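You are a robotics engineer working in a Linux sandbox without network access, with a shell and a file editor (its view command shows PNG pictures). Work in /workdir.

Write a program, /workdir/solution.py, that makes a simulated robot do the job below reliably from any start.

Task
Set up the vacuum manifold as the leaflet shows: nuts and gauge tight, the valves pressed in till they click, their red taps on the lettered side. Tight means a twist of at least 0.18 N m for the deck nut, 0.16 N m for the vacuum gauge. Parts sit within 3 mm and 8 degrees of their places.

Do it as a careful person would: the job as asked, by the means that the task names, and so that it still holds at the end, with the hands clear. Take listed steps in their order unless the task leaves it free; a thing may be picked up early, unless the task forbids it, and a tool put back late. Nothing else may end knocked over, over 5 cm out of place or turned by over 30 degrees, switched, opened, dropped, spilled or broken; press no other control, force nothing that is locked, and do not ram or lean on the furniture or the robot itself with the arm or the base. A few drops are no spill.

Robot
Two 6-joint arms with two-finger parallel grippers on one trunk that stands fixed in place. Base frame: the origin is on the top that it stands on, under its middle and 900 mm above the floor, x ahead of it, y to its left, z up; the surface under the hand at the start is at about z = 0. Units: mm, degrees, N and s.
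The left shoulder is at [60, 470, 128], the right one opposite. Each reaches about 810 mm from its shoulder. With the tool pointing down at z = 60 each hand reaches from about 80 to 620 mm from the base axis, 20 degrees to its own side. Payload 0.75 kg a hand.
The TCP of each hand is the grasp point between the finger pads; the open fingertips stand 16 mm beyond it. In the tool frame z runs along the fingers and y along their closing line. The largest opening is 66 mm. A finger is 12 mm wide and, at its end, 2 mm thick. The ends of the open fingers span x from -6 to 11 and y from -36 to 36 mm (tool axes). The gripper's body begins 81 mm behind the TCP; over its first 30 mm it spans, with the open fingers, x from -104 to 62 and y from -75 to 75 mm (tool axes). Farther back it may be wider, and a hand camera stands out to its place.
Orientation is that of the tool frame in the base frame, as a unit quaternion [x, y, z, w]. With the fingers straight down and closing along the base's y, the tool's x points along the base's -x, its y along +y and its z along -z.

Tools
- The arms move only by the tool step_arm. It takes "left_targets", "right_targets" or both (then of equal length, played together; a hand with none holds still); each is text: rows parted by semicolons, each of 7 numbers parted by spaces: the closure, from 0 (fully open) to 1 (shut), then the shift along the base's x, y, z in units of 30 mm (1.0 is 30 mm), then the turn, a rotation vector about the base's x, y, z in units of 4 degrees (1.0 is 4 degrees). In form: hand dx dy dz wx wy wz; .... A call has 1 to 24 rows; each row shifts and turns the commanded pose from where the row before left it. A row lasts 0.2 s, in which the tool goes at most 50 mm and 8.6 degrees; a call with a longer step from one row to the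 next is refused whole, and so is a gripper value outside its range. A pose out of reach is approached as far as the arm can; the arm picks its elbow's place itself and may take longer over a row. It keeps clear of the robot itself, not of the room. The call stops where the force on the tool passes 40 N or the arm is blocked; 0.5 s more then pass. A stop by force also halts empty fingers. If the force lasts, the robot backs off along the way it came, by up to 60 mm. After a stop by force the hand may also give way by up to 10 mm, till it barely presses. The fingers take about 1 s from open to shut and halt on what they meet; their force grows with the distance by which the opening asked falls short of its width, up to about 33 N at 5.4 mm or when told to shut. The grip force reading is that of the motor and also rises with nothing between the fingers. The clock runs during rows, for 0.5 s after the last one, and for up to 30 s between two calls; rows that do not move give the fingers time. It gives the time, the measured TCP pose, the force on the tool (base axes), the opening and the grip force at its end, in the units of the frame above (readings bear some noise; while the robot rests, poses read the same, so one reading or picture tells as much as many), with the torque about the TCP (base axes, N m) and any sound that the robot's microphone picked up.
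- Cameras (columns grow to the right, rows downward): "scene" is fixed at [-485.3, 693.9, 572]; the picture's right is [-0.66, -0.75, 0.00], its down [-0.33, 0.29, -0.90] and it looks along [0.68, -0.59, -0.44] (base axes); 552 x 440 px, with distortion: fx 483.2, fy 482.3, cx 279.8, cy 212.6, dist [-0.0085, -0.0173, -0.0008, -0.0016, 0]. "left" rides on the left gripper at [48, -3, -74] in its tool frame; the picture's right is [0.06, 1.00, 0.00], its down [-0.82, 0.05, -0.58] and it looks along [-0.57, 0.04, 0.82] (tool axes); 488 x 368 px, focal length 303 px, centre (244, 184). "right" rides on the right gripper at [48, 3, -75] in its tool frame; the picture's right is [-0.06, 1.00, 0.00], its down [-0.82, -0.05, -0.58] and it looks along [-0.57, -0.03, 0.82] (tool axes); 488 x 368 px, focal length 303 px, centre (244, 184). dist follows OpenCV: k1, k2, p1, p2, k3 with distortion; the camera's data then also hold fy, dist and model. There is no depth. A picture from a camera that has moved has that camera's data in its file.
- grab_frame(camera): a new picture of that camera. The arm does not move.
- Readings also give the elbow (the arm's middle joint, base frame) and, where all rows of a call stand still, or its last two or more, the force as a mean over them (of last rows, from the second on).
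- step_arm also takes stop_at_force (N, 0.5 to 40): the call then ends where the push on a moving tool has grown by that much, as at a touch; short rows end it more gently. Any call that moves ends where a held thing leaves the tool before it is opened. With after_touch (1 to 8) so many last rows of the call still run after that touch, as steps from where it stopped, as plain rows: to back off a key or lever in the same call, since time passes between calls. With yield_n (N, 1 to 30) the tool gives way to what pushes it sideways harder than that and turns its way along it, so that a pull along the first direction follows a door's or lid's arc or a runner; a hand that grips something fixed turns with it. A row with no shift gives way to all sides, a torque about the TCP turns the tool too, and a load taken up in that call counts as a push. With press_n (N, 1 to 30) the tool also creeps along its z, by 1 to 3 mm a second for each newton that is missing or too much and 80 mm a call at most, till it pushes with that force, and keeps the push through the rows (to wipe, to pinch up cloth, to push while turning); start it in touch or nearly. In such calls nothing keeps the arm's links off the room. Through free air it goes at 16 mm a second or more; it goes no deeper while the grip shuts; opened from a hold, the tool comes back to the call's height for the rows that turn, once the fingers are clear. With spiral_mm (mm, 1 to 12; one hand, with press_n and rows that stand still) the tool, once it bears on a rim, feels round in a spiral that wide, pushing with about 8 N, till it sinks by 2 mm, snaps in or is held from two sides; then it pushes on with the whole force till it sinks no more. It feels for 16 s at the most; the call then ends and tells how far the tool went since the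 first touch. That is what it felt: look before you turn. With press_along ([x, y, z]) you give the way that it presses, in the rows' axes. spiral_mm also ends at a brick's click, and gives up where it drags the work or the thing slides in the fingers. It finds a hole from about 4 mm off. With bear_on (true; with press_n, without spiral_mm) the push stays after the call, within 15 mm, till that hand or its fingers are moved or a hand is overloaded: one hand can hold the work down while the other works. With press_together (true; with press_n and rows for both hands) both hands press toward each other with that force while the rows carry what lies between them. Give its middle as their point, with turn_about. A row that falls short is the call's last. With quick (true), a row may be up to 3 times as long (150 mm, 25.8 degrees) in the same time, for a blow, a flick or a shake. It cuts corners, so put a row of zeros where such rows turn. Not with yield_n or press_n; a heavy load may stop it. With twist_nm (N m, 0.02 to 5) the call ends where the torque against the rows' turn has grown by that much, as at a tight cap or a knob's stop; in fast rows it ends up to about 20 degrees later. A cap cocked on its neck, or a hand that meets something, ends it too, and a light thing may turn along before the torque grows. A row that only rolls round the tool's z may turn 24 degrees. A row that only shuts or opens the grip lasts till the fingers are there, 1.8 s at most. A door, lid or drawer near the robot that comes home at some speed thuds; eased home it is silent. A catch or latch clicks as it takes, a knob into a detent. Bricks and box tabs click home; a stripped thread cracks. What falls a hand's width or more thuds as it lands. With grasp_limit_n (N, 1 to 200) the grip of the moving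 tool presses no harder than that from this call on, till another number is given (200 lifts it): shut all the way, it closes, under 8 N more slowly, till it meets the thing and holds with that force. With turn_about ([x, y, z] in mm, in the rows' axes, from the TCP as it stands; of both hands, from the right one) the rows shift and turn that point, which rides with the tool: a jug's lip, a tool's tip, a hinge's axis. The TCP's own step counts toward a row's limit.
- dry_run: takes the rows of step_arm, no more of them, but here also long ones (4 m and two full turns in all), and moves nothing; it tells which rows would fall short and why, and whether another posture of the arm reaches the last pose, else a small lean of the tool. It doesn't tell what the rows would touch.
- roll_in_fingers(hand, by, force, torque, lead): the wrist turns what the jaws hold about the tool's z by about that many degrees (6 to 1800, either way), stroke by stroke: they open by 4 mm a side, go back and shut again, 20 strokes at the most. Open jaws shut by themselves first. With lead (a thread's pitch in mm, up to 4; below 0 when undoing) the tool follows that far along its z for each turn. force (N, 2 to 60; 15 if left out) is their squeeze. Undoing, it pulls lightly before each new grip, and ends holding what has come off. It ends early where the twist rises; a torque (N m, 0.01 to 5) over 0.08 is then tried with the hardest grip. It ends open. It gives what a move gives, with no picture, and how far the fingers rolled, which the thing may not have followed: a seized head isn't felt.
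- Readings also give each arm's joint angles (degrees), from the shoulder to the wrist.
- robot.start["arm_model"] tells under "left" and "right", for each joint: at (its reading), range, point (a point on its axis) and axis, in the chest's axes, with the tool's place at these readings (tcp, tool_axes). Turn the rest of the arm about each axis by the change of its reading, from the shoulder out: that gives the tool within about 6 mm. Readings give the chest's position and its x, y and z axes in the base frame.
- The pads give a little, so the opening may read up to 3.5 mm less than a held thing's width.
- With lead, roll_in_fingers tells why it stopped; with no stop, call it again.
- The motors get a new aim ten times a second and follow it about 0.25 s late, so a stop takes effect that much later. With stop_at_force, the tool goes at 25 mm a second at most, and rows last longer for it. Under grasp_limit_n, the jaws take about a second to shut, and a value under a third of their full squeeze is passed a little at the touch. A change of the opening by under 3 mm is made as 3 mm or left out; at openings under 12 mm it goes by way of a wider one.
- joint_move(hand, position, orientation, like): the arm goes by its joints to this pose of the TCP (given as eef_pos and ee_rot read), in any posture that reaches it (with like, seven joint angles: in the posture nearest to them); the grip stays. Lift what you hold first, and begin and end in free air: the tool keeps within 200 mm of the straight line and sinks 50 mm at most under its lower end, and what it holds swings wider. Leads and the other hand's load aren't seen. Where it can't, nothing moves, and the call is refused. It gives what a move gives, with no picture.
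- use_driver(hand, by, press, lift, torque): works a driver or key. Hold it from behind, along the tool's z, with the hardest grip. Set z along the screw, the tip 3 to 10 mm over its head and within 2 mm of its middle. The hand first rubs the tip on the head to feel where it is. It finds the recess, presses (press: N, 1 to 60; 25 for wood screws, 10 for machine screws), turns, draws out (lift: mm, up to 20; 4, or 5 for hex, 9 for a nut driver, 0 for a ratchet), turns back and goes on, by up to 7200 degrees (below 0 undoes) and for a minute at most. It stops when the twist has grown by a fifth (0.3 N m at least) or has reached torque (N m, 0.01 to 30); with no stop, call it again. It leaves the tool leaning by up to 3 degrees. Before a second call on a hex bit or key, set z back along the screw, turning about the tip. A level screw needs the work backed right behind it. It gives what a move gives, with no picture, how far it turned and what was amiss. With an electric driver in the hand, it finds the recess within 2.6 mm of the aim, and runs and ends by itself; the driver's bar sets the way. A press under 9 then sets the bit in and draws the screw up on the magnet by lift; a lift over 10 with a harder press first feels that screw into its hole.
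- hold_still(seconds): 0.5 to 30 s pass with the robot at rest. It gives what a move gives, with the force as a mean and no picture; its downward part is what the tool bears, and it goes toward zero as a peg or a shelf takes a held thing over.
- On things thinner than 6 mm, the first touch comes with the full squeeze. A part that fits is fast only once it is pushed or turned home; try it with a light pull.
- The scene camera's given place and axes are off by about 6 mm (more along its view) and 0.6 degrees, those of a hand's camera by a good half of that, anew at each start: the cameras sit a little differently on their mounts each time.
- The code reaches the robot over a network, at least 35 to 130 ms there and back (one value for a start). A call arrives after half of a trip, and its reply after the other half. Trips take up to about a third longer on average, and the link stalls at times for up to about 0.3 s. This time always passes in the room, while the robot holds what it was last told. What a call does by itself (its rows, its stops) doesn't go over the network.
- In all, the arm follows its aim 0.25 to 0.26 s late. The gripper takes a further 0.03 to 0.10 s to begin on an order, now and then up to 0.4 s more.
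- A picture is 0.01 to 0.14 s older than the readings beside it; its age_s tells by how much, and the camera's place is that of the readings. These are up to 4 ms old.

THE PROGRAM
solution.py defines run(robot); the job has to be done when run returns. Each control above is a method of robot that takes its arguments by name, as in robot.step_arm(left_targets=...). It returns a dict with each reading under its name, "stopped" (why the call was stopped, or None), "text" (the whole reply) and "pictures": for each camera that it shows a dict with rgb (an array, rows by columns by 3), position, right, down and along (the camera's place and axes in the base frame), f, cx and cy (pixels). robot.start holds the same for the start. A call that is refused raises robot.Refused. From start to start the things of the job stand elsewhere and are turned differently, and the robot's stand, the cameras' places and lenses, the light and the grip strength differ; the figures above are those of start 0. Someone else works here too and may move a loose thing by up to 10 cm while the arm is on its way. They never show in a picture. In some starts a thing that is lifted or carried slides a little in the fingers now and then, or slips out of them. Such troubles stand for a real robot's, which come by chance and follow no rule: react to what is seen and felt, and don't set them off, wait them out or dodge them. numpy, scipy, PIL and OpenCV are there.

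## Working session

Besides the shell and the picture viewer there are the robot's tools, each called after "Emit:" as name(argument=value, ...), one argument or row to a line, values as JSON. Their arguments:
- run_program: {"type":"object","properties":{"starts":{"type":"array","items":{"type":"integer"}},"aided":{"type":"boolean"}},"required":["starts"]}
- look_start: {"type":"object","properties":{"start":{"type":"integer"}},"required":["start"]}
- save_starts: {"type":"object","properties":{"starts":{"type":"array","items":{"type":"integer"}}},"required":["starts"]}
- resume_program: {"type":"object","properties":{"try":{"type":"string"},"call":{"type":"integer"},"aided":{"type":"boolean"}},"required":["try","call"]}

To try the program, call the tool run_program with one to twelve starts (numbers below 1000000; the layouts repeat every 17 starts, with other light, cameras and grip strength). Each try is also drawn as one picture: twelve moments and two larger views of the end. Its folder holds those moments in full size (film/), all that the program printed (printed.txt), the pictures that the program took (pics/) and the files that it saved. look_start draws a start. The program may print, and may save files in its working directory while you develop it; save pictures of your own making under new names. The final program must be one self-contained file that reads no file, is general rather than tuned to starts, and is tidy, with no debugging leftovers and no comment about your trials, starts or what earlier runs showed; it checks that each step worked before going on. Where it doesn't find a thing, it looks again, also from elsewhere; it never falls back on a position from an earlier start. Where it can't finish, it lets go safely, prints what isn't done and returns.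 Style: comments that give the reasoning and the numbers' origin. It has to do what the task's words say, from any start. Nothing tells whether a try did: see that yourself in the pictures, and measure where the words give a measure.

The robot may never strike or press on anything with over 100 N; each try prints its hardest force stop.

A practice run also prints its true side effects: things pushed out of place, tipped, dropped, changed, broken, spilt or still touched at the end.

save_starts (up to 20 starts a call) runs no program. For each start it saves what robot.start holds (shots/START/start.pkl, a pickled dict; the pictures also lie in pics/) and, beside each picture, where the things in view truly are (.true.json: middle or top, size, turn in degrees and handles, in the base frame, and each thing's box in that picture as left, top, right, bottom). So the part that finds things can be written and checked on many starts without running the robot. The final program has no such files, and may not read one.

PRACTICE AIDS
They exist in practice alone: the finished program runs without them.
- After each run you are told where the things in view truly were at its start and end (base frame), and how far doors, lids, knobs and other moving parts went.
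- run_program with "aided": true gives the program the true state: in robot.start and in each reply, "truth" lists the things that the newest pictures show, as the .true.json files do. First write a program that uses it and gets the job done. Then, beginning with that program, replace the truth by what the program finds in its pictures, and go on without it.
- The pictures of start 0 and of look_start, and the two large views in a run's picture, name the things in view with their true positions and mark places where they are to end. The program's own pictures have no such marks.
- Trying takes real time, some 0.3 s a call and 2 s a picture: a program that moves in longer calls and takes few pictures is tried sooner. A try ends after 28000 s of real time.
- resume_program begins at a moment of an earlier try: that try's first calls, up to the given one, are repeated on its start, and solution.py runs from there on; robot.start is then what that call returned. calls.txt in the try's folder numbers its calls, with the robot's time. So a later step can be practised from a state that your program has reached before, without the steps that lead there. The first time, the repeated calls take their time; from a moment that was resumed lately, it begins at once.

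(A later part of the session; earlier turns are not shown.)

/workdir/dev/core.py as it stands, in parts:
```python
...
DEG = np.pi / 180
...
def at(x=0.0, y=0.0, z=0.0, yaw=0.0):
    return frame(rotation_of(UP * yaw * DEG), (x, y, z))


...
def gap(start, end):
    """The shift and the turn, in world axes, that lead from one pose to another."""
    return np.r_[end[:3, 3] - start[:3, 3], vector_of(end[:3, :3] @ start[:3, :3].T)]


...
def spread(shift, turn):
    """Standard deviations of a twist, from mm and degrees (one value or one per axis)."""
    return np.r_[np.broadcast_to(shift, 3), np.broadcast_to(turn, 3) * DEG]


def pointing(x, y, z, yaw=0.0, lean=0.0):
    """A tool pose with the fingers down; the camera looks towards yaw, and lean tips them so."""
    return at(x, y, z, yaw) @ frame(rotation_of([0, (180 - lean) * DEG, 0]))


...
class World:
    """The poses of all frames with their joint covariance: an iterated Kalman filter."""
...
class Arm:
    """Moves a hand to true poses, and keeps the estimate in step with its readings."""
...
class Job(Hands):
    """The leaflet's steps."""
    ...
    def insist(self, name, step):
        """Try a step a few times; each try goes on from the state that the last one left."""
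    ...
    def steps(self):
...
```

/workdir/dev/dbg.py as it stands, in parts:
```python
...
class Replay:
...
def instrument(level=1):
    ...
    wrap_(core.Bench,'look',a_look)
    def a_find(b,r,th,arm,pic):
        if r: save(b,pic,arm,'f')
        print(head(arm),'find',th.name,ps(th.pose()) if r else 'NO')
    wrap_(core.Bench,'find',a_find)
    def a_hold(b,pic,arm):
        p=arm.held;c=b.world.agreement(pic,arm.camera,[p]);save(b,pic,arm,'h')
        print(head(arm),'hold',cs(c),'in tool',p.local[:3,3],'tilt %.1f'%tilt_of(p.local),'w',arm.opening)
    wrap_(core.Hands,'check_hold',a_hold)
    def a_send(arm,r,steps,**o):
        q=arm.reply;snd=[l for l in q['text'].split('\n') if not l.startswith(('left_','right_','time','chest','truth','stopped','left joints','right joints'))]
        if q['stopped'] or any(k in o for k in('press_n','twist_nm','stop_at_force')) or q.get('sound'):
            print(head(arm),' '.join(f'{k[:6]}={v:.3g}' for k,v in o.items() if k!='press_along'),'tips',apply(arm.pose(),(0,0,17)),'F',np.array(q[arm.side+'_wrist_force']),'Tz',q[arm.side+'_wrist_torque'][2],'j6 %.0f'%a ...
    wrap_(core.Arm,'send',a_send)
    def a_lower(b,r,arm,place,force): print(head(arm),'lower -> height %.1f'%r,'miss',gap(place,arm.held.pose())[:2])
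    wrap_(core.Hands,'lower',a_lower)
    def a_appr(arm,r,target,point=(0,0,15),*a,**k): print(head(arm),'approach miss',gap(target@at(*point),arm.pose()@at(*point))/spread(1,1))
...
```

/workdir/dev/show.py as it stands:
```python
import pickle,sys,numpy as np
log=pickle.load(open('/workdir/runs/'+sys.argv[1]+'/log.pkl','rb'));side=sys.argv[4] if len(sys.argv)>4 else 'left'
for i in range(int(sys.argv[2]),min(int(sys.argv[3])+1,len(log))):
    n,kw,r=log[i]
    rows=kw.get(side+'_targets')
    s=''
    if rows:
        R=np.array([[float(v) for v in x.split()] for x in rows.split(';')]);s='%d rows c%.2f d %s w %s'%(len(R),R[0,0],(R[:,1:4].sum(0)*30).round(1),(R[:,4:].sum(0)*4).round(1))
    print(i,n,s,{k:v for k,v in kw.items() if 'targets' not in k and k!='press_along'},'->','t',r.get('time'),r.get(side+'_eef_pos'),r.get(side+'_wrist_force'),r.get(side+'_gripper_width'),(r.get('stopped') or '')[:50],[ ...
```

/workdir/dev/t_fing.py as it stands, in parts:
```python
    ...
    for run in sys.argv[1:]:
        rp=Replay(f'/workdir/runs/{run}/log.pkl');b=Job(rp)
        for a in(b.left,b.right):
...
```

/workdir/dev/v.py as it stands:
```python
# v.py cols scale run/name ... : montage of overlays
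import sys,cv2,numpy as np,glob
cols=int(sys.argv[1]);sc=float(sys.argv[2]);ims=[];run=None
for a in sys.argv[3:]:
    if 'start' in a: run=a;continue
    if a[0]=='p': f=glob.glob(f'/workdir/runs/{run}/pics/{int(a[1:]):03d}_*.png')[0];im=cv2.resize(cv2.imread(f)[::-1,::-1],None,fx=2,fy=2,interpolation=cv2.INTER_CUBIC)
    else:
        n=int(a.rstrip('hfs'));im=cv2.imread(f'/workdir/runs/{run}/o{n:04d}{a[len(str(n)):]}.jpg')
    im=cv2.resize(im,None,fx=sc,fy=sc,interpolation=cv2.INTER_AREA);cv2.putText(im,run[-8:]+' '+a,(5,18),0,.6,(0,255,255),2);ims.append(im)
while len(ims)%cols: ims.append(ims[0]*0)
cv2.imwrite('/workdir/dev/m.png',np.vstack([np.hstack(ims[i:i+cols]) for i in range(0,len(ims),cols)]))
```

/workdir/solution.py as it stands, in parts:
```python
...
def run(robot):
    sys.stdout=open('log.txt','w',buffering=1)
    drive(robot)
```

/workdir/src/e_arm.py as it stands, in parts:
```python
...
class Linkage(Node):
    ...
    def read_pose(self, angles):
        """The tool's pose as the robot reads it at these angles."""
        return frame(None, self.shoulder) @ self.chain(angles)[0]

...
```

View /workdir/dev/m.png

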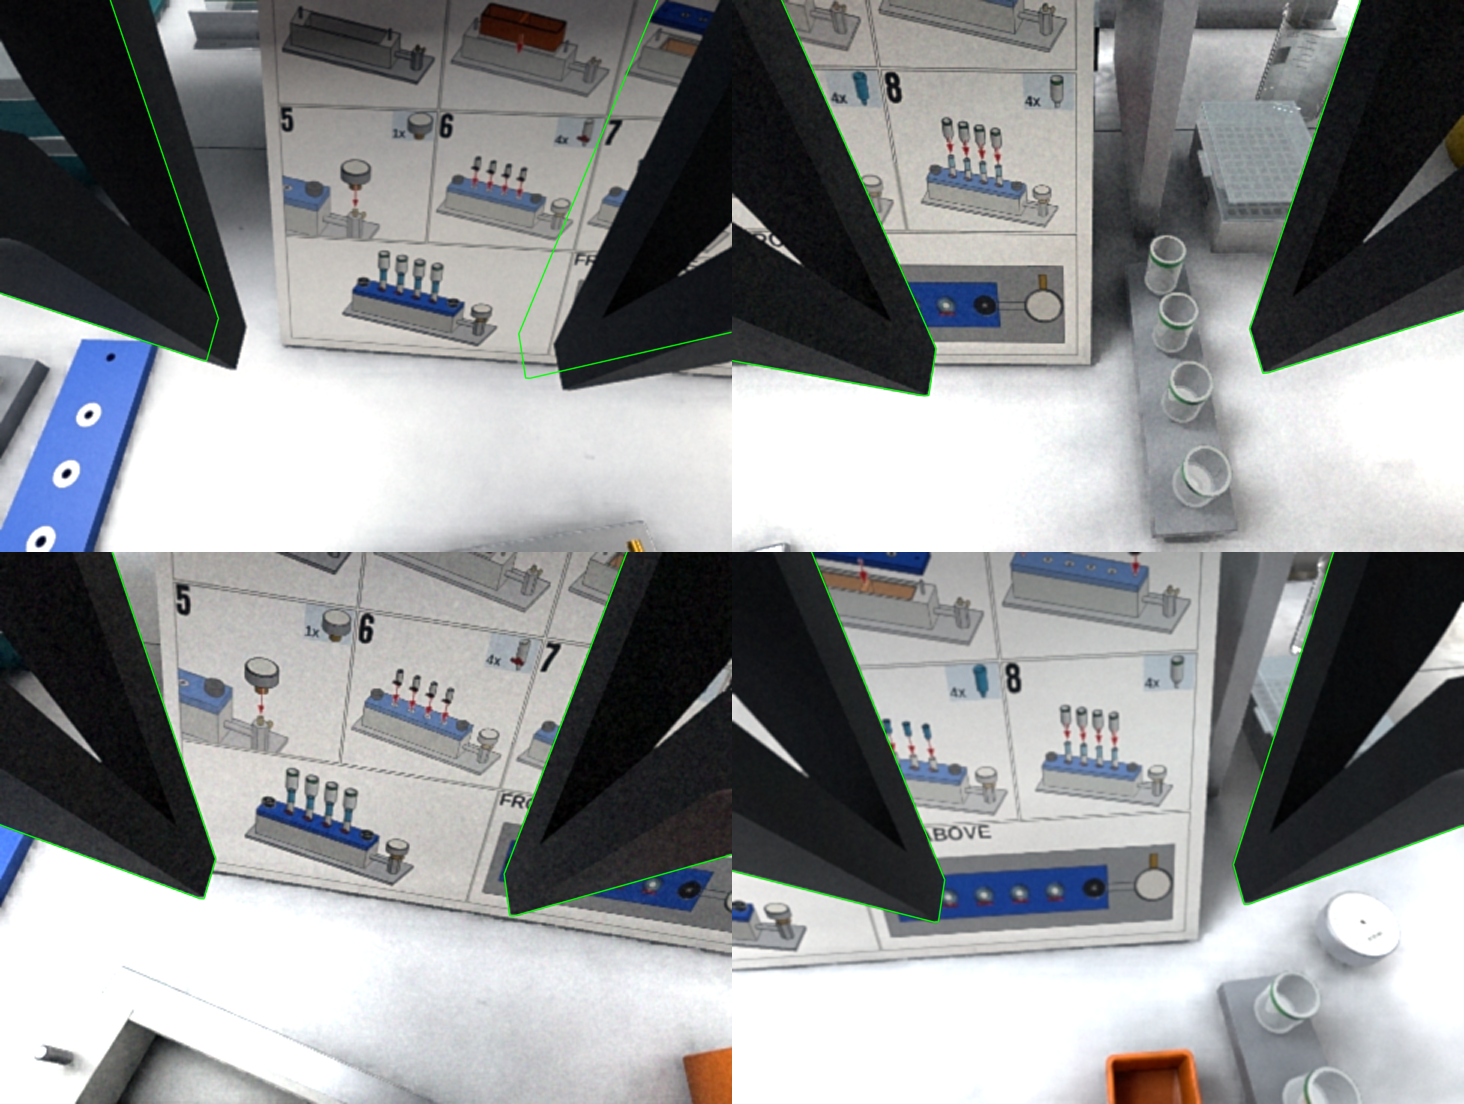

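```bash
cd /workdir && sed -n '/===== waste/,$p' runs/037_start42/log.txt | cut -c1-150 | grep -vE "stop_a|approach" | head -40; echo; sed -n '/===== valve 4/,$p' runs/037_start36/log.txt | cut -c1-210 | head -36
```

```text
===== waste trough
14 t56 l look base:201/291
17 t62 l look trough:217/418
19 t64 l look 
19 t64 l find waste trough NO
22 t70 l look frack:84/133 f1:47/90 f2:47/86 f3:50/85 f4:35/79 trough:313/409 gauge:68/99
22 t70 l find waste trough (245.7 -109.1 -0.0 yaw -2.5 tilt 0.0)
25 t77 l look trough:295/499
27 t79 l look trough:222/418
35 t90 l PICKED waste trough w 11.1 heading -93 lean 20
37 t92 l hold waste trough:184/221 in tool [12.39  0.19 46.07] tilt 20.1 w 11.1
39 t96 l hold waste trough:181/225 in tool [12.32  0.06 47.02] tilt 20.4 w 11.1
41 t98 l hold waste trough:169/227 in tool [12.42  0.75 47.64] tilt 21.0 w 11.1
63 t125 l lower -> height 47.9 miss [0.02 1.54]
66 t128 l hold waste trough:198/240 in tool [11.89  1.21 48.57] tilt 20.8 w 11.3
68 t130 l hold waste trough:195/239 in tool [11.96  1.28 48.53] tilt 20.9 w 11.1
85 t151 l lower -> height 46.5 miss [-0.02  0.47]
88 t154 l hold waste trough:193/248 in tool [11.54  1.6  48.64] tilt 20.6 w 11.1
90 t155 l hold waste trough:188/250 in tool [11.59  1.74 48.66] tilt 20.7 w 11.1
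112 t183 l lower -> height 46.8 miss [-0.15  0.27]
115 t185 l hold waste trough:199/241 in tool [11.41  1.78 48.38] tilt 20.5 w 11.1
122 t195 l lower -> height 46.8 miss [-0.51 -0.13]
125 t198 l hold waste trough:189/240 in tool [11.09  1.77 48.15] tilt 20.1 w 11.3
142 t219 l lower -> height 37.7 miss [ 0.47 -4.51]
145 t222 l hold waste trough:168/230 in tool [11.05  1.24 48.06] tilt 21.1 w 11.1
162 t243 l lower -> height 45.7 miss [-0.48  0.54]
165 t246 l hold waste trough:173/227 in tool [11.62  1.23 48.06] tilt 22.1 w 11.1
182 t266 l lower -> height 45.5 miss [-0.26  1.19]
185 t269 l hold waste trough:170/223 in tool [11.97  0.97 47.11] tilt 22.1 w 11.1
197 t284 l lower -> height 47.1 miss [0.16 0.5 ]
200 t287 l hold waste trough:175/220 in tool [12.45  0.98 46.2 ] tilt 22.4 w 11.1
212 t302 l lower -> height 47.3 miss [1.01 0.34]
215 t305 l hold waste trough:174/218 in tool [12.63  0.93 45.93] tilt 22.5 w 11.1
237 t331 l lower -> height 51.2 miss [ 2.87 -1.78]
240 t335 l hold waste trough:187/259 in tool [14.2   1.19 47.61] tilt 22.4 w 11.1
242 t336 l hold waste trough:190/261 in tool [14.3   1.24 48.11] tilt 22.7 w 11.1
264 t362 l lower -> height 48.4 miss [-0.61  0.7 ]
267 t366 l hold waste trough:200/266 in tool [13.47  1.49 48.93] tilt 22.0 w 11.1
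269 t367 l hold waste trough:177/289 in tool [16.53  0.65 49.52] tilt 24.2 w 11.1
286 t388 l lower -> height 49.7 miss [-0.12 -0.1 ]

===== valve 4
557 t897 l look vrack:113/116 v4:95/118 c3:100/113 c4:95/101
559 t898 l look vrack:85/88 v4:118/155 c3:51/53 c4:125/136
564 t905 l approach miss [ 0.03  0.28  0.82 -0.1  -0.21  0.12]
565 t906 l stop_a=12 tips [360.48 463.36  32.07] F [2.1 0.9 4.7] Tz 0.01 j6 13 w 31.5  
567 t908 l PICKED valve 4 w 12.5 heading -12 lean 0
569 t910 l hold valve 4:104/114 in tool [ 2.88 -0.35 41.16] tilt 0.9 w 12.5
571 t914 l hold valve 4:84/115 in tool [ 3.1  -0.4  41.27] tilt 1.4 w 12.5
572 t914 l look base:47/49 deck:261/318 n1:91/125 v2:143/160 v3:109/149 v4:85/115
574 t916 l hold valve 4:89/115 in tool [ 2.84 -0.37 41.4 ] tilt 1.1 w 12.5
579 t922 l approach miss [-0.21  1.11 -0.43  0.21  0.23  0.07]
584 t928 l approach miss [-0.4  -0.61  0.07 -0.22 -0.11  0.25]
585 t930 l stop_a=6 tips [261.46 234.63  91.87] F [-0.8  1.6 -5.4] Tz 0.01 j6 -41 w 12.5 row 6: F  
586 t931 l stop_a=6 tips [261.14 234.86  91.87] F [-0.8  0.7 -4.6] Tz -0.03 j6 -41 w 12.5 row 4: F  
586 t931 l lower -> height 5.3 miss [-0.65  0.26]
587 t934 l press_=15 tips [261.3  234.43  86.76] F [ 2.2 -1.3 18.6] Tz -0.02 j6 -41 w 12.5  heard: snap
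588 t936 l press_=1 tips [260.95 234.73  86.86] F [ 0.  -0.6 -0.2] Tz -0.02 j6 -41 w 12.5  
591 t938 l look base:169/181 deck:270/312 n1:97/130 v2:142/159 v3:123/154
591 t938 l NOT SEATED valve 4:125/146 [ 0.16 -0.36  0.9   1.71 -0.89  8.91] base (247.1 145.6 -0.2 yaw -97.4 tilt 0.1)
598 t947 l approach miss [-0.26  0.2  -1.2   0.13 -0.01  0.35]
599 t949 l press_=30 tips [261.3  234.33 103.85] F [-1.   1.9  0.7] Tz 0.03 j6 -50 w 7.2 row 5: F passed its limit at 41 N (the readings are from aft stops so far: 1, the hardest at 41 N
600 t950 l press_=1 tips [261.41 234.21 103.84] F [1.  0.6 8.9] Tz -0.04 j6 -50 w 7.2  stops so far: 1, the hardest at 41 N
603 t953 l look base:90/93 deck:200/246 n1:93/129 v2:148/172 v3:132/159
603 t953 l NOT SEATED valve 4:137/153 [ 0.19 -0.25  0.39 -0.2   0.69  9.91] base (247.2 145.6 -0.2 yaw -97.4 tilt 0.1)
610 t962 l approach miss [ 0.18  0.08  0.06 -0.4  -0.17 -0.21]
611 t964 l press_=30 tips [261.51 234.16 103.48] F [0.1 1.8 3.7] Tz -0.02 j6 -50 w 6.5 row 5: F passed its limit at 41 N (the readings are from aft stops so far: 2, the hardest at 41 N
612 t965 l press_=1 tips [261.58 234.14 103.39] F [ 0.9 -1.   7.1] Tz 0.01 j6 -50 w 6.0  stops so far: 2, the hardest at 41 N
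615 t968 l look base:101/104 deck:199/251 n1:92/123 v2:135/166 v3:137/153
615 t968 l NOT SEATED valve 4:128/149 [ 0.36 -0.3   0.26 -0.63  0.45  9.41] base (247.4 145.5 -0.1 yaw -97.4 tilt 0.1)
622 t977 l approach miss [-0.07  0.16  0.33 -0.17 -0.1   0.23]
623 t978 l press_=30 tips [261.94 234.27 103.36] F [-1.6  2.1  2.1] Tz 0.0 j6 -50 w 6.2 row 5: F passed its limit at 41 N (the readings are from aft stops so far: 3, the hardest at 41 N
624 t980 l press_=1 tips [261.94 234.27 103.36] F [ 0.8 -0.8  6.5] Tz -0.02 j6 -50 w 6.0  stops so far: 3, the hardest at 41 N
627 t983 l look base:102/106 deck:198/253 n1:91/124 v2:136/168 v3:130/152
627 t983 l NOT SEATED valve 4:117/144 [ 0.23 -0.48  0.33 -0.96  0.74  7.37] base (247.0 145.7 -0.2 yaw -97.4 tilt 0.1)
634 t992 l approach miss [-1.05 -0.42 -1.25 -0.21  0.11  0.06]
635 t994 l press_=30 tips [261.31 233.76 103.2 ] F [-1.9  2.6  2. ] Tz 0.03 j6 -47 w 5.8 row 5: F passed its limit at 41 N (the readings are from aft stops so far: 4, the hardest at 41 N
```

```bash
cd /workdir && sed -n '/===== valve 2/,$p' runs/037_start39/log.txt | cut -c1-200 | head -30; echo;  sed -n '/===== column 4/,$p' runs/037_start43/log.txt | cut -c1-200 | head -36
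```

```text
===== valve 2
543 t861 l look vrack:108/139 v2:92/115 v3:79/103 v4:66/99 c1:99/112 c2:94/106 c4:40/57
545 t863 l look vrack:104/112 v2:112/154 v3:101/144 v4:82/127 c1:20/20 c2:119/132 c4:40/56
550 t869 l approach miss [ 0.69  0.07 -1.56 -0.05 -0.16 -0.01]
551 t870 l stop_a=12 tips [256.88 470.1   32.84] F [0.9 0.2 4.4] Tz 0.04 j6 11 w 31.6  
553 t872 l PICKED valve 2 w 12.6 heading -7 lean 0
555 t874 l hold valve 2:75/110 in tool [ 1.76 -0.27 42.98] tilt 1.5 w 12.6
557 t878 l hold valve 2:59/112 in tool [ 1.   -0.18 43.34] tilt 0.7 w 12.5
558 t878 l look base:80/95 deck:402/442 n1:24/50 n2:71/133 v1:129/151 v2:59/112
560 t880 l hold valve 2:62/112 in tool [ 0.02  0.11 43.97] tilt 0.3 w 12.5
565 t887 l approach miss [-0.33 -0.55  0.09 -0.38 -0.05  0.09]
566 t889 l stop_a=6 tips [186.47 159.05  97.1 ] F [-0.4  2.8 -1.1] Tz 0.02 j6 -81 w 12.5 row 4: F  
567 t890 l stop_a=6 tips [186.46 159.84  97.04] F [-1.8  5.  -1.2] Tz -0.01 j6 -81 w 12.5 row 3: F  
567 t890 l lower -> height 7.8 miss [-0.58  1.25]
568 t892 l press_=15 tips [188.63 158.58  96.18] F [ 1.  2. 22.] Tz -0.02 j6 -81 w 12.5  
569 t894 l press_=1 tips [185.54 160.42  96.33] F [-3.6  6.9 -1.5] Tz 0.01 j6 -81 w 12.5  
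572 t897 l look base:237/262 deck:429/495 n1:24/49 n2:82/132 v1:127/143
572 t897 l NOT SEATED valve 2:1/137 [0. 0. 0. 0. 0. 0.] base (188.9 149.2 0.4 yaw -73.7 tilt 0.2)
579 t906 l approach miss [ 0.11  0.07  1.3  -0.49 -0.2   0.18]
580 t908 l press_=30 tips [189.45 158.88  73.08] F [-0.1 -0.6  1.4] Tz -0.01 j6 -80 w 12.5 row 10: F passed its limit at 42 N (the readings are from af stops so far: 1, the hardest at 42 N
581 t910 l press_=1 tips [188.99 158.86  72.98] F [-0.3 -1.3  2.2] Tz 0.01 j6 -80 w 6.9  stops so far: 1, the hardest at 42 N
584 t913 l look base:165/165 deck:382/401 n2:73/110 v1:88/139
584 t913 l NOT SEATED valve 2:2/160 [0. 0. 0. 0. 0. 0.] base (188.8 149.4 0.4 yaw -73.7 tilt 0.2)
591 t922 l approach miss [-0.47 -0.29 -0.14 -0.42  0.05  0.03]
592 t924 l press_=30 tips [188.72 159.83  72.88] F [ 0.5 -2.2  1.1] Tz 0.02 j6 -79 w 11.1 row 10: F passed its limit at 44 N (the readings are from af stops so far: 2, the hardest at 44 N
593 t926 l press_=1 tips [188.73 160.27  72.79] F [0.4 1.  2.9] Tz 0.0 j6 -79 w 6.4  stops so far: 2, the hardest at 44 N
596 t929 l look base:175/175 deck:383/407 n2:55/99 v1:85/134
596 t929 l NOT SEATED valve 2:1/160 [0. 0. 0. 0. 0. 0.] base (188.9 149.2 0.4 yaw -73.7 tilt 0.2)
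603 t938 l approach miss [ 0.49  0.93 -0.33 -0.05 -0.32  0.06]
604 t941 l press_=30 tips [190.25 158.77  72.7 ] F [ 1.2 -1.7 -0.1] Tz 0.01 j6 -80 w 10.9 row 10: F passed its limit at 43 N (the readings are from af stops so far: 3, the hardest at 44 N

===== column 4
760 t1245 l look vrack:103/103 c4:93/100
762 t1247 l look vrack:86/86 c4:98/128
767 t1253 l approach miss [ 0.07  0.16  0.04  0.07 -0.39 -0.1 ]
768 t1255 l stop_a=12 tips [354.97 507.03  27.43] F [1.  0.6 3.5] Tz -0.04 j6 0 w 32.2  
770 t1257 l PICKED column 4 w 11.3 heading 8 lean 0
772 t1259 l hold column 4:49/68 in tool [ 2.15  0.03 36.56] tilt 0.1 w 11.3
774 t1264 l hold column 4:64/66 in tool [ 2.21  0.05 36.27] tilt 0.2 w 11.3
775 t1264 l look deck:200/242 n1:87/117 v1:57/67 v2:76/85 v3:57/78 v4:111/121 c1:13/14 c2:106/134 c3:101/125 c4:64/66
779 t1273 r look base:366/462 deck:349/384 gauge:81/141 n1:40/61 n2:67/88 v1:46/66 v2:40/62 v3:40/61 v4:60/87 c1:91/93 c2:78/89 c3:77/86 vrack:51/55
779 t1273 r find manifold base (212.5 133.9 -0.0 yaw -67.3 tilt 0.0)
782 t1288 l hold column 4:63/66 in tool [ 2.27  0.1  36.21] tilt 0.3 w 11.3
783 t1288 l look deck:211/257 n1:85/111 v1:58/69 v2:71/87 v3:62/77 v4:114/127 c1:13/14 c2:103/139 c3:101/125 c4:63/66
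787 t1296 r look base:378/460 deck:342/380 gauge:82/149 n1:44/60 n2:61/81 v1:41/59 v2:35/57 v3:45/59 v4:55/82 c1:82/86 c2:74/84 c3:61/78 vrack:62/65
787 t1296 r find manifold base (212.4 133.8 -0.0 yaw -67.3 tilt 0.0)
790 t1311 l hold column 4:64/66 in tool [ 2.3   0.09 36.17] tilt 0.3 w 11.3
791 t1311 l look deck:189/227 n1:85/119 v1:52/62 v2:76/86 v3:50/73 v4:109/122 c1:9/9 c2:110/135 c3:100/125 c4:64/66
795 t1319 r look base:363/461 deck:343/381 gauge:81/143 n1:45/64 n2:59/82 v1:48/61 v2:44/58 v3:43/60 v4:58/81 c1:88/92 c2:68/85 c3:63/78 vrack:61/64
795 t1319 r find manifold base (212.4 133.9 -0.0 yaw -67.3 tilt 0.0)
798 t1335 l hold column 4:65/66 in tool [ 2.31  0.1  36.17] tilt 0.3 w 11.3
799 t1335 l look deck:194/235 n1:87/116 v1:58/69 v2:76/88 v3:63/77 v4:114/125 c1:13/14 c2:95/132 c3:97/124 c4:65/66
803 t1343 r look base:379/465 deck:342/376 gauge:82/138 n1:40/58 n2:64/86 v1:47/65 v2:44/60 v3:42/63 v4:55/80 c1:87/89 c2:74/83 c3:64/78 vrack:56/61
803 t1343 r find manifold base (212.6 133.9 0.0 yaw -67.3 tilt 0.0)
806 t1358 l hold column 4:64/66 in tool [ 2.3   0.09 36.17] tilt 0.2 w 11.3
807 t1358 l look deck:194/238 n1:76/107 v1:60/69 v2:71/85 v3:60/74 v4:111/123 c1:11/12 c2:103/135 c3:95/122 c4:64/66
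811 t1366 r look base:373/462 deck:343/378 gauge:85/129 n1:47/63 n2:64/90 v1:47/65 v2:46/61 v3:51/66 v4:61/84 c1:84/91 c2:77/86 c3:71/84 vrack:45/48
811 t1366 r find manifold base (212.4 133.8 0.0 yaw -67.3 tilt 0.0)
814 t1381 l hold column 4:64/66 in tool [ 2.32  0.09 36.13] tilt 0.2 w 11.3
815 t1381 l look deck:207/251 n1:74/109 v1:59/71 v2:70/79 v3:63/78 v4:105/122 c1:12/14 c2:96/133 c3:97/122 c4:66/66
819 t1389 r look base:385/465 deck:344/378 gauge:80/141 n1:45/57 n2:70/88 v1:49/66 v2:42/59 v3:41/62 v4:57/81 c1:88/90 c2:77/84 c3:65/79 vrack:58/62
819 t1389 r find manifold base (212.5 133.9 -0.0 yaw -67.3 tilt 0.0)
822 t1404 l hold column 4:63/66 in tool [ 2.33  0.12 36.13] tilt 0.3 w 11.3
823 t1404 l look deck:196/243 n1:80/110 v1:57/67 v2:71/84 v3:61/76 v4:104/122 c1:13/13 c2:100/134 c3:94/122 c4:63/66
827 t1413 r look base:381/466 deck:349/381 gauge:92/146 n1:43/58 n2:64/84 v1:46/65 v2:44/61 v3:35/58 v4:59/82 c1:89/92 c2:78/87 c3:69/80 vrack:59/64
827 t1413 r find manifold base (212.3 133.9 0.0 yaw -67.3 tilt 0.0)
830 t1428 l hold column 4:64/66 in tool [ 2.33  0.11 36.1 ] tilt 0.3 w 11.0
```

```bash
cd /workdir && python dev/v.py 3 0.55 037_start42 14 17 25 27 41h 66h; cp dev/m.png dev/m1.png; python - <<'E'
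import cv2,numpy as np
def crop(run,n,box=(330,200,650,520)):
    im=cv2.imread(f'/workdir/runs/{run}/o{n}.jpg');x0,y0,x1,y1=box;im=cv2.resize(im[y0:y1,x0:x1],None,fx=1.25,fy=1.25,interpolation=cv2.INTER_CUBIC);cv2.putText(im,run[-2:]+' '+n,(5,18),0,.6,(0,255,255),2);return im
b=(330,330,650,650)
A=[crop('037_start39',n,b) for n in('0545','0555h','0557h','0560h')];B=[crop('037_start36',n,b) for n in('0559','0569h','0574h')]+[crop('037_start36','0603s',(330,416,650,736))]
cv2.imwrite('/workdir/dev/m.png',np.vstack([np.hstack(A),np.hstack(B)]))
E
```

```text
(no output)
```

View /workdir/dev/m1.png

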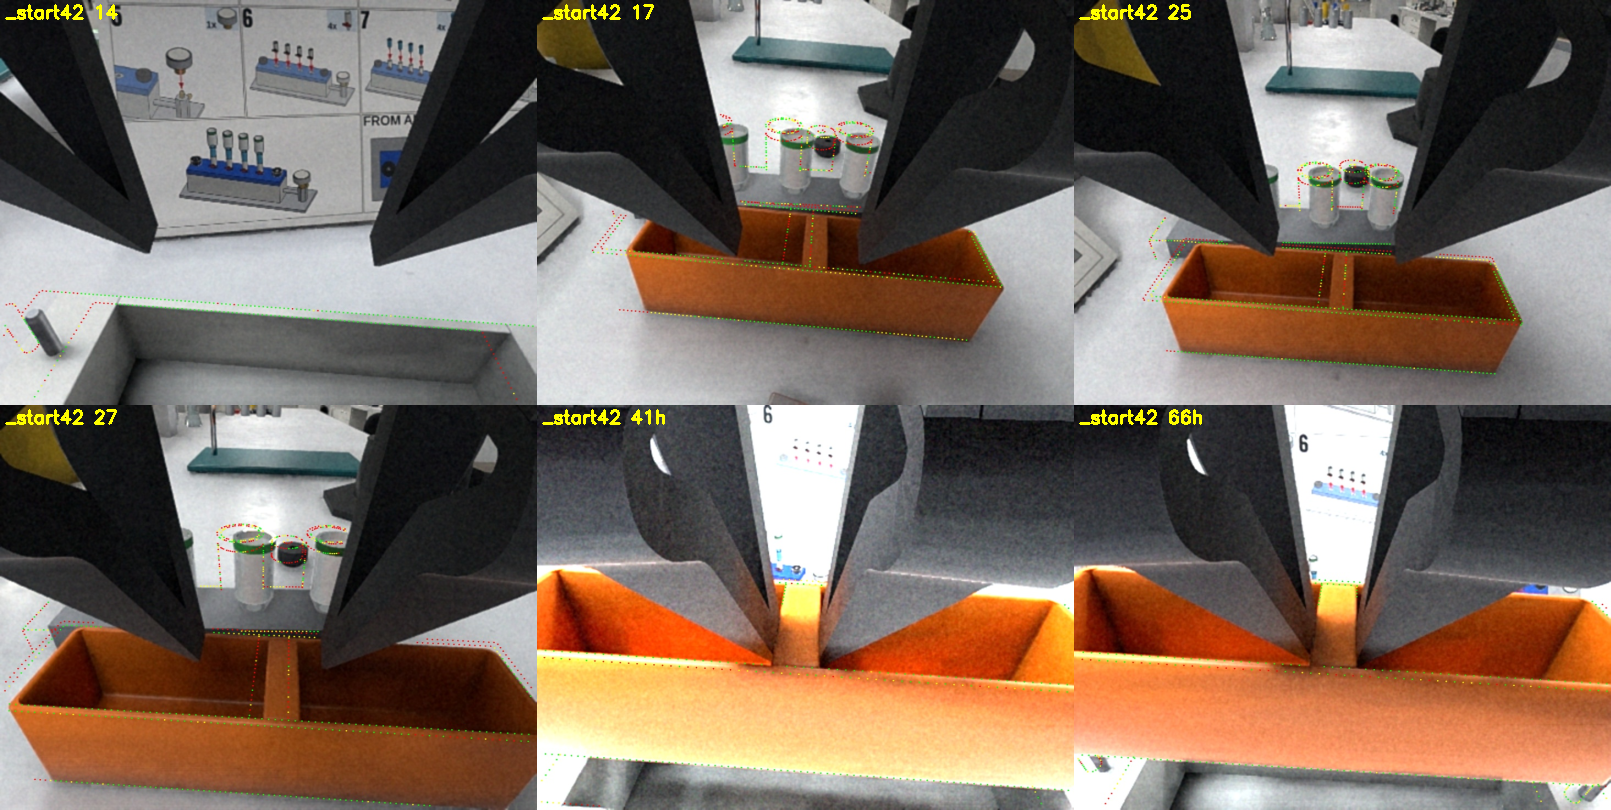

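View /workdir/dev/m.png

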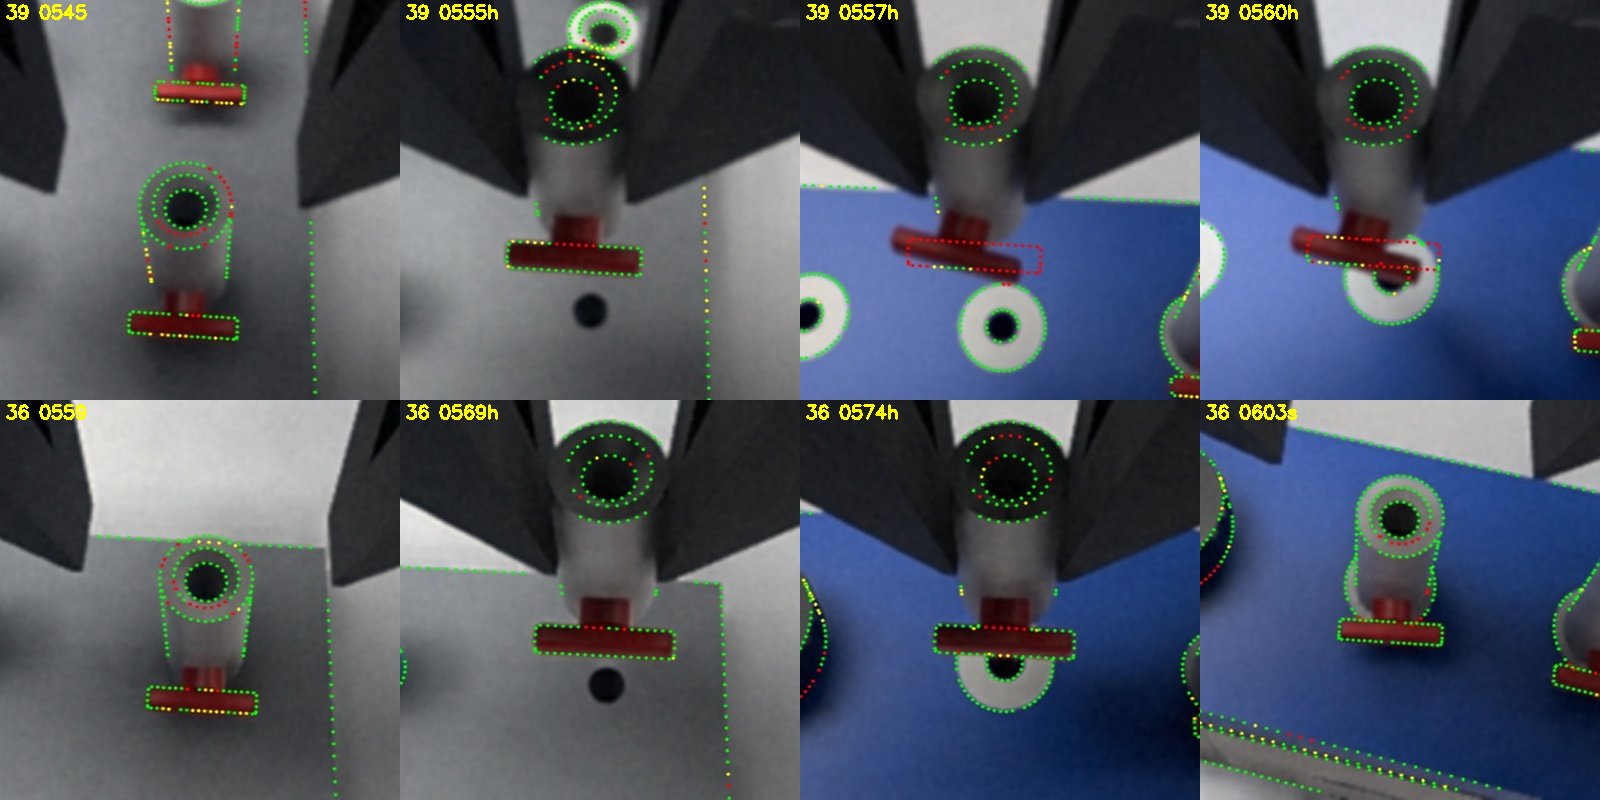

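```bash
cd /workdir && sed -n '/===== tidy/,$p' runs/037_start35/log.txt | cut -c1-170 | head -24; python dev/show.py 037_start35 1020 1040 right | cut -c1-220; ls runs/037_start35/film
```

```text
===== tidying up
1001 t1511 r look frack:148/159 base:38/57 gauge:29/36
1003 t1513 r look frack:135/152
1008 t1519 r approach miss [-0.87 -0.69 -1.3  -0.06  0.16  0.1 ]
1009 t1521 r stop_a=12 tips [173.56 -79.42   5.78] F [0.3 2.  3.4] Tz -0.04 j6 77 w 62.4  stops so far: 1, the hardest at 41 N
1011 t1523 r PICKED funnel rack w 44.4 heading 0 lean 0
1011 t1523 r set down at (265.8 -193.9 0.0 yaw 1.7 tilt 0.0)
1013 t1524 r hold funnel rack:117/130 in tool [ 4.54  0.13 22.11] tilt 0.3 w 44.4
tidying up: the funnel rack slipped out of the fingers
1014 t1506 l BACKOFF insist:1550 > tidy_up:1532 > set_down:1314 > move:970 > follow:953 > play:939 > send:924
1021 t1538 r look 
1021 t1538 r find funnel rack NO
1024 t1543 r look base:120/137 deck:43/48 gauge:100/136 n2:34/42
1024 t1543 r find funnel rack NO
1026 t1548 r look base:221/265 deck:69/94 gauge:109/139 n2:41/52 v1:6/11
1026 t1548 r find funnel rack NO
1029 t1556 r look base:78/88
1029 t1556 r find funnel rack NO
1032 t1566 r look base:73/112 gauge:8/18
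1032 t1566 r find funnel rack NO
1036 t1579 r look 
1036 t1579 r find funnel rack NO
1039 t1589 r look base:257/304 deck:154/168 gauge:78/129 n1:12/15 n2:37/59 v1:19/36 v2:15/24 v3:3/17 v4:9/16 c1:22/47 f1:71/83 f2:6/11
1039 t1589 r find funnel rack NO
1020 step_arm 1 rows c0.06 d [0. 0. 0.] w [0. 0. 0.] {'grasp_limit_n': 200} -> t 1537.6 [255.5, -182.4, 118.4] [-0.1, -0.6, -1.1] 61.4  []
1021 grab_frame  {'camera': 'right'} -> t None None None None  []
1022 step_arm 1 rows c0.00 d [0. 0. 0.] w [0. 0. 0.] {} -> t 1539.5 [255.6, -182.7, 118.8] [-0.5, -0.5, -1.2] 66.0  []
1023 step_arm 16 rows c0.00 d [-49.7 -91.   71.9] w [-3.3 -1.1 53. ] {} -> t 1543.4 [205.6, -274.2, 192.1] [1.9, 4.5, 1.3] 66.0  []
1024 grab_frame  {'camera': 'right'} -> t None None None None  []
1025 step_arm 14 rows c0.00 d [127.1  -1.6  -2. ] w [-2.7 -1.6 70.2] {} -> t 1547.7 [332.9, -274.9, 189.9] [0.7, 0.9, 1.1] 66.0  []
1026 grab_frame  {'camera': 'right'} -> t None None None None  []
1027 step_arm 24 rows c0.00 d [-144.   108.8   38.2] w [   5.3    1.  -119.5] {} -> t 1554.1 [191.6, -164.2, 222.9] [2.4, 4.6, -0.1] 66.0  []
1028 step_arm 7 rows c0.00 d [-28.7  13.3 -37.1] w [  0.4   1.  -20.5] {} -> t 1556.1 [161.0, -154.9, 188.4] [0.0, 0.2, 0.2] 66.0  []
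1029 grab_frame  {'camera': 'right'} -> t None None None None  []
1030 step_arm 24 rows c0.00 d [127.9  17.8  36.7] w [ -2.6   2.1 128. ] {} -> t 1562.4 [286.6, -135.9, 226.3] [-6.9, -9.1, -6.6] 66.0  []
1031 step_arm 17 rows c0.00 d [ 84.9 -18.5 -35. ] w [-1.3 -0.3 81.7] {} -> t 1566.3 [374.0, -153.0, 186.0] [5.0, 5.6, 3.7] 66.0  []
1032 grab_frame  {'camera': 'right'} -> t None None None None  []
1033 step_arm 24 rows c0.00 d [-57.2  42.7  43.2] w [   7.    -1.8 -136.9] {} -> t 1573.0 [318.3, -112.1, 229.4] [-4.6, -7.9, -6.9] 66.0  []
1034 step_arm 24 rows c0.00 d [-62.9  36.  -34.1] w [   6.8    2.6 -142.7] {} -> t 1578.4 [256.9, -73.0, 190.6] [6.1, 10.9, 1.9] 66.0  []
1035 step_arm 2 rows c0.00 d [ 2.3  1.1 -4.7] w [-0.7  0.2  0.1] {} -> t 1579.4 [257.0, -72.6, 188.7] [5.3, 9.4, 3.6] 66.0  []
1036 grab_frame  {'camera': 'right'} -> t None None None None  []
1037 step_arm 24 rows c0.00 d [  2.8 -61.7  78.1] w [ -2.1  -4.6 122. ] {} -> t 1585.8 [260.9, -129.8, 264.0] [6.2, 10.3, 5.3] 66.0  []
1038 step_arm 11 rows c0.00 d [ -1.5 -22.9  -6.3] w [-2.7 -1.3 52.4] {} -> t 1588.6 [259.4, -155.8, 262.4] [1.5, 3.0, 0.0] 66.0  []
1039 grab_frame  {'camera': 'right'} -> t None None None None  []
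1040 step_arm 5 rows c0.00 d [  -0.2 -102.1   -1.9] w [ 2.1 -1.7 -0.2] {} -> t 1592.6 [257.1, -259.0, 265.4] [0.8, 2.2, 1.7] 66.0  []
00_0s.png
01_70s.png
02_124s.png
03_198s.png
04_310s.png
05_482s.png
06_667s.png
07_870s.png
08_1077s.png
09_1328s.png
10_1638s.png
11_1915s.png
```

```bash
cd /workdir && python dev/show.py 037_start35 1011 1016 right | cut -c1-220; python dev/v.py 3 0.55 037_start35 1013h 1021 1039 1029 1024 1026
```

```text
1011 step_arm 1 rows c1.00 d [0. 0. 0.] w [0. 0. 0.] {} -> t 1523.2 [180.5, -73.7, 22.6] [-1.0, -2.8, 0.3] 44.4  []
1012 step_arm 3 rows c1.00 d [ 0.1 -0.1 10.1] w [-0. -0. -0.] {} -> t 1524.3 [180.4, -73.7, 29.2] [2.2, 5.5, -3.1] 44.4  []
1013 grab_frame  {'camera': 'right'} -> t None None None None  []
1014 step_arm 12 rows c1.00 d [  98.9 -115.8    2.6] w [-0.5 -0.5  1.5] {} -> t 1527.6 [272.3, -182.0, 37.5] [-0.5, 0.8, -1.0] 0.0 stopped in row 10 (right hand): the held thing lef []
1015 step_arm  {} -> t 1528.6 [272.3, -182.0, 37.5] [0.2, 1.1, -0.8] 0.0  []
1016 step_arm  {} -> t 1530.4 [272.3, -182.0, 37.5] [0.2, 0.0, 0.4] 0.0  []
```

View /workdir/dev/m.png

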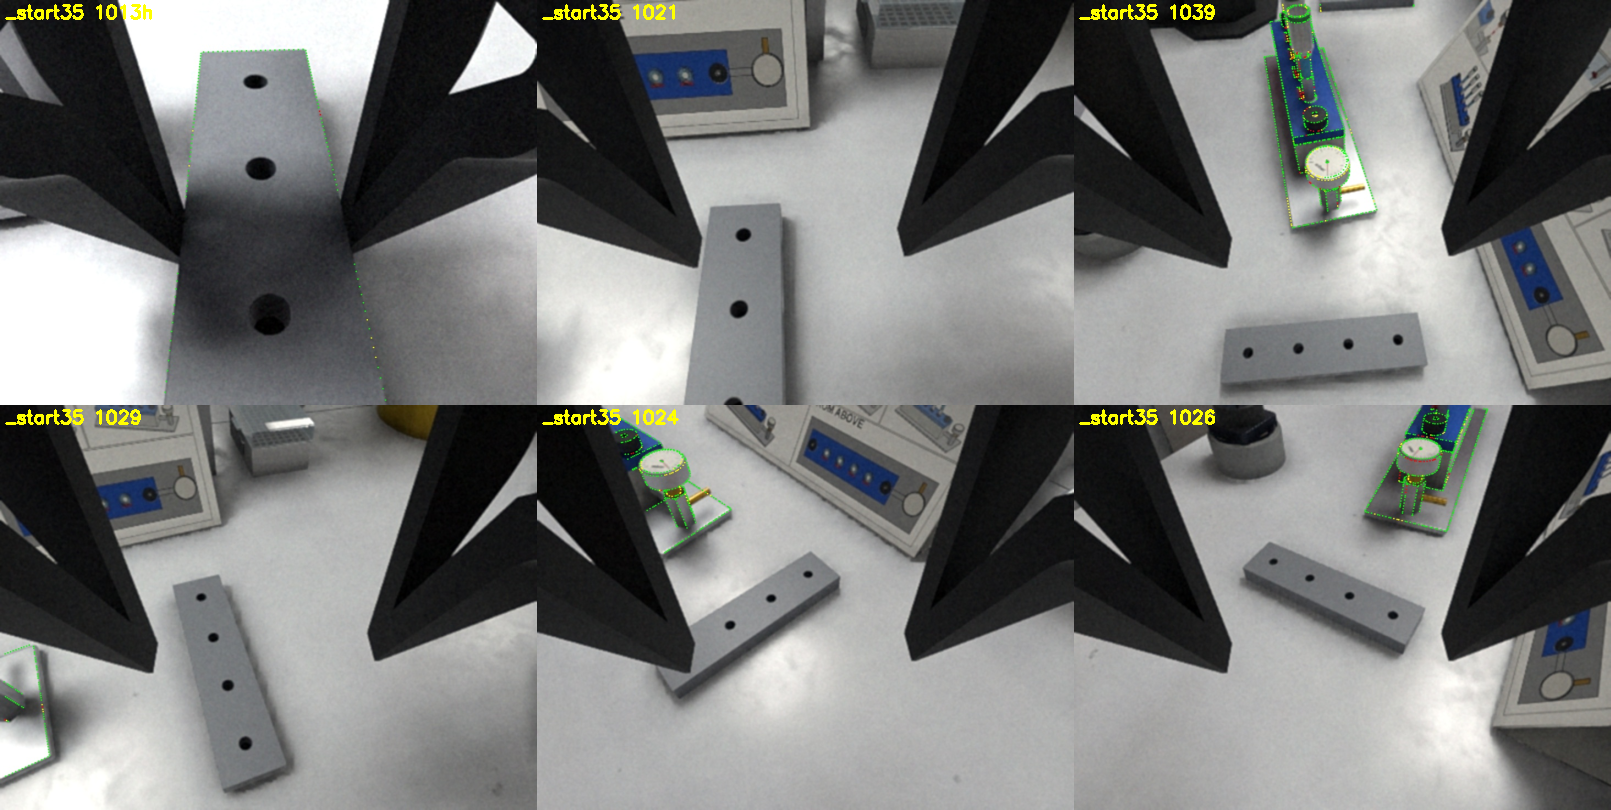

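```bash
cd /workdir && export OMP_NUM_THREADS=1 OPENBLAS_NUM_THREADS=1 && du -sh cases; df -h . | tail -1; cat > dev/replay.py <<'E'
# replay.py run : re-run the logged program and pickle the state before every update / check_hold for offline tests
import sys,importlib.util,pickle,time,os
run=sys.argv[1]
spec=importlib.util.spec_from_file_location('core',f'/workdir/runs/{run}/core_used.py');core=importlib.util.module_from_spec(spec);sys.modules['core']=core;spec.loader.exec_module(core)
sys.path.insert(0,'/workdir/dev')
from dbg import *
rp=Replay(f'/workdir/runs/{run}/log.pkl');b=core.Job(rp)
os.makedirs(f'/workdir/cases/{run}',exist_ok=True)
def dump(name,*what):
    b.robot=b.left.robot=b.right.robot=None
    pickle.dump((b,*what),open(f'/workdir/cases/{run}/{name}.pkl','wb'))
    b.robot=b.left.robot=b.right.robot=rp
upd=core.World.update;ph=core.Arm.photo
def update(w,pic,cam,wanted=None,ignored=None):
    if wanted: dump(rp.n,cam,wanted,ignored,pic.fingers)
    return upd(w,pic,cam,wanted,ignored)
def photo(arm):
    pic=ph(arm)
    if sys._getframe(1).f_code.co_name=='check_hold': dump(f'{rp.n}h',arm.camera,arm.held,None,pic.fingers)
    return pic
core.World.update=update;core.Arm.photo=photo
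t=time.process_time()
try:
    for name,step in b.steps():
        b.insist(name,step)
except Exception as e: print('END',repr(e)[:100])
print(run,rp.n,time.process_time()-t)
E
rm -rf cases/035*; (echo 34 35 36 37 39 40 41 45 42 44 | tr ' ' '\n' | xargs -P 2 -I{} timeout 500 python dev/replay.py 037_start{} > dev/replay.out 2>&1 &) 
cat > solution.py <<'E'
import sys; sys.path.insert(0,'/workdir/dev')
from dbg import *
import re
def run(robot):
    sys.stdout=open('log.txt','w',buffering=1)
    b=Job(robot)
    def probe(arm,T):
        now=arm.links.read_pose(arm.links.angles);up=at(z=100)@T
        rows=[gap(now,up),gap(up,T)]
        r=robot.dry_run(**{arm.side+'_targets':';'.join(' '.join(f'{v:.4f}' for v in(0,*x/spread(30,4))) for x in rows)})
        return r['text']
    out={}
    print(probe(b.left,pointing(160,335,20,0)));print(probe(b.left,pointing(260,335,20,0)))
    for yaw in(0,-90,-170,90):
        for ang in (-90,-50,-10):
            for rad in(130,160,190,220,250):
                x,y=60+rad*np.cos(ang*DEG),470+rad*np.sin(ang*DEG)
                out[yaw,ang,rad,0]=probe(b.left,pointing(x,y,20,yaw))
    for lean in(-20,-10,10,20):
        for rad in(130,160,190):
            x,y=60+rad*np.cos(-50*DEG),470+rad*np.sin(-50*DEG)
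            out[0,-50,rad,lean]=probe(b.left,pointing(x,y,20,0,lean))
    pickle.dump(out,open('probe.pkl','wb'))
E
```

```text
712M	cases
/dev/vda        252G  7.0G   75G   9% /
```

Emit:
run_program(
  starts=[44],
)

```text
start 44: the program ran to its end; ended at 6 s after 74 calls; force stops 0; side effects: none; picture: runs/038_start44/film.png
truly, at the start (base frame, mm): manifold base middle [239.0, 86.0, 42.0], turned -84.0 degrees; waste trough middle [205.0, -139.0, 22.0], turned 3.0 degrees; manifold deck middle [166.0, 341.0, 6.0], turned 11.0 degrees; spin column middle [252.0, 526.0, 26.0], turned -98.0 degrees; column funnel middle [203.0, -225.0, 34.0], turned -84.0 degrees; spin column middle [296.0, 520.0, 26.0], turned -98.0 degrees; column funnel middle [248.0, -220.0, 34.0], turned -84.0 degrees; spin column middle [341.0, 514.0, 26.0], turned -98.0 degrees; column funnel middle [293.0, -215.0, 34.0], turned -84.0 degrees; spin column middle [385.0, 508.0, 26.0], turned -98.0 degrees; column funnel middle [338.0, -211.0, 34.0], turned -84.0 degrees; deck nut middle [92.0, -292.0, 8.0], turned -108.0 degrees; deck nut middle [384.0, -296.0, 8.0], turned -102.0 degrees; vacuum gauge middle [433.0, -204.0, 18.0], turned -89.0 degrees; luer valve middle [243.0, 482.0, 29.0], turned -98.0 degrees; luer valve middle [287.0, 476.0, 29.0], turned -98.0 degrees
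truly, at the end (base frame, mm): manifold base middle [239.0, 86.0, 42.0], turned -84.0 degrees; waste trough middle [205.0, -139.0, 22.0], turned 3.0 degrees; manifold deck middle [166.0, 341.0, 6.0], turned 11.0 degrees; spin column middle [252.0, 526.0, 26.0], turned -98.0 degrees; column funnel middle [203.0, -225.0, 34.0], turned -84.0 degrees; spin column middle [296.0, 520.0, 26.0], turned -98.0 degrees; column funnel middle [248.0, -220.0, 34.0], turned -84.0 degrees; spin column middle [341.0, 514.0, 26.0], turned -98.0 degrees; column funnel middle [293.0, -215.0, 34.0], turned -84.0 degrees; spin column middle [385.0, 508.0, 26.0], turned -98.0 degrees; column funnel middle [338.0, -211.0, 34.0], turned -84.0 degrees; deck nut middle [92.0, -292.0, 8.0], turned -108.0 degrees; deck nut middle [384.0, -296.0, 8.0], turned -102.0 degrees; vacuum gauge middle [433.0, -204.0, 18.0], turned -89.0 degrees; luer valve middle [243.0, 482.0, 29.0], turned -98.0 degrees; luer valve middle [287.0, 476.0, 29.0], turned -98.0 degrees
```

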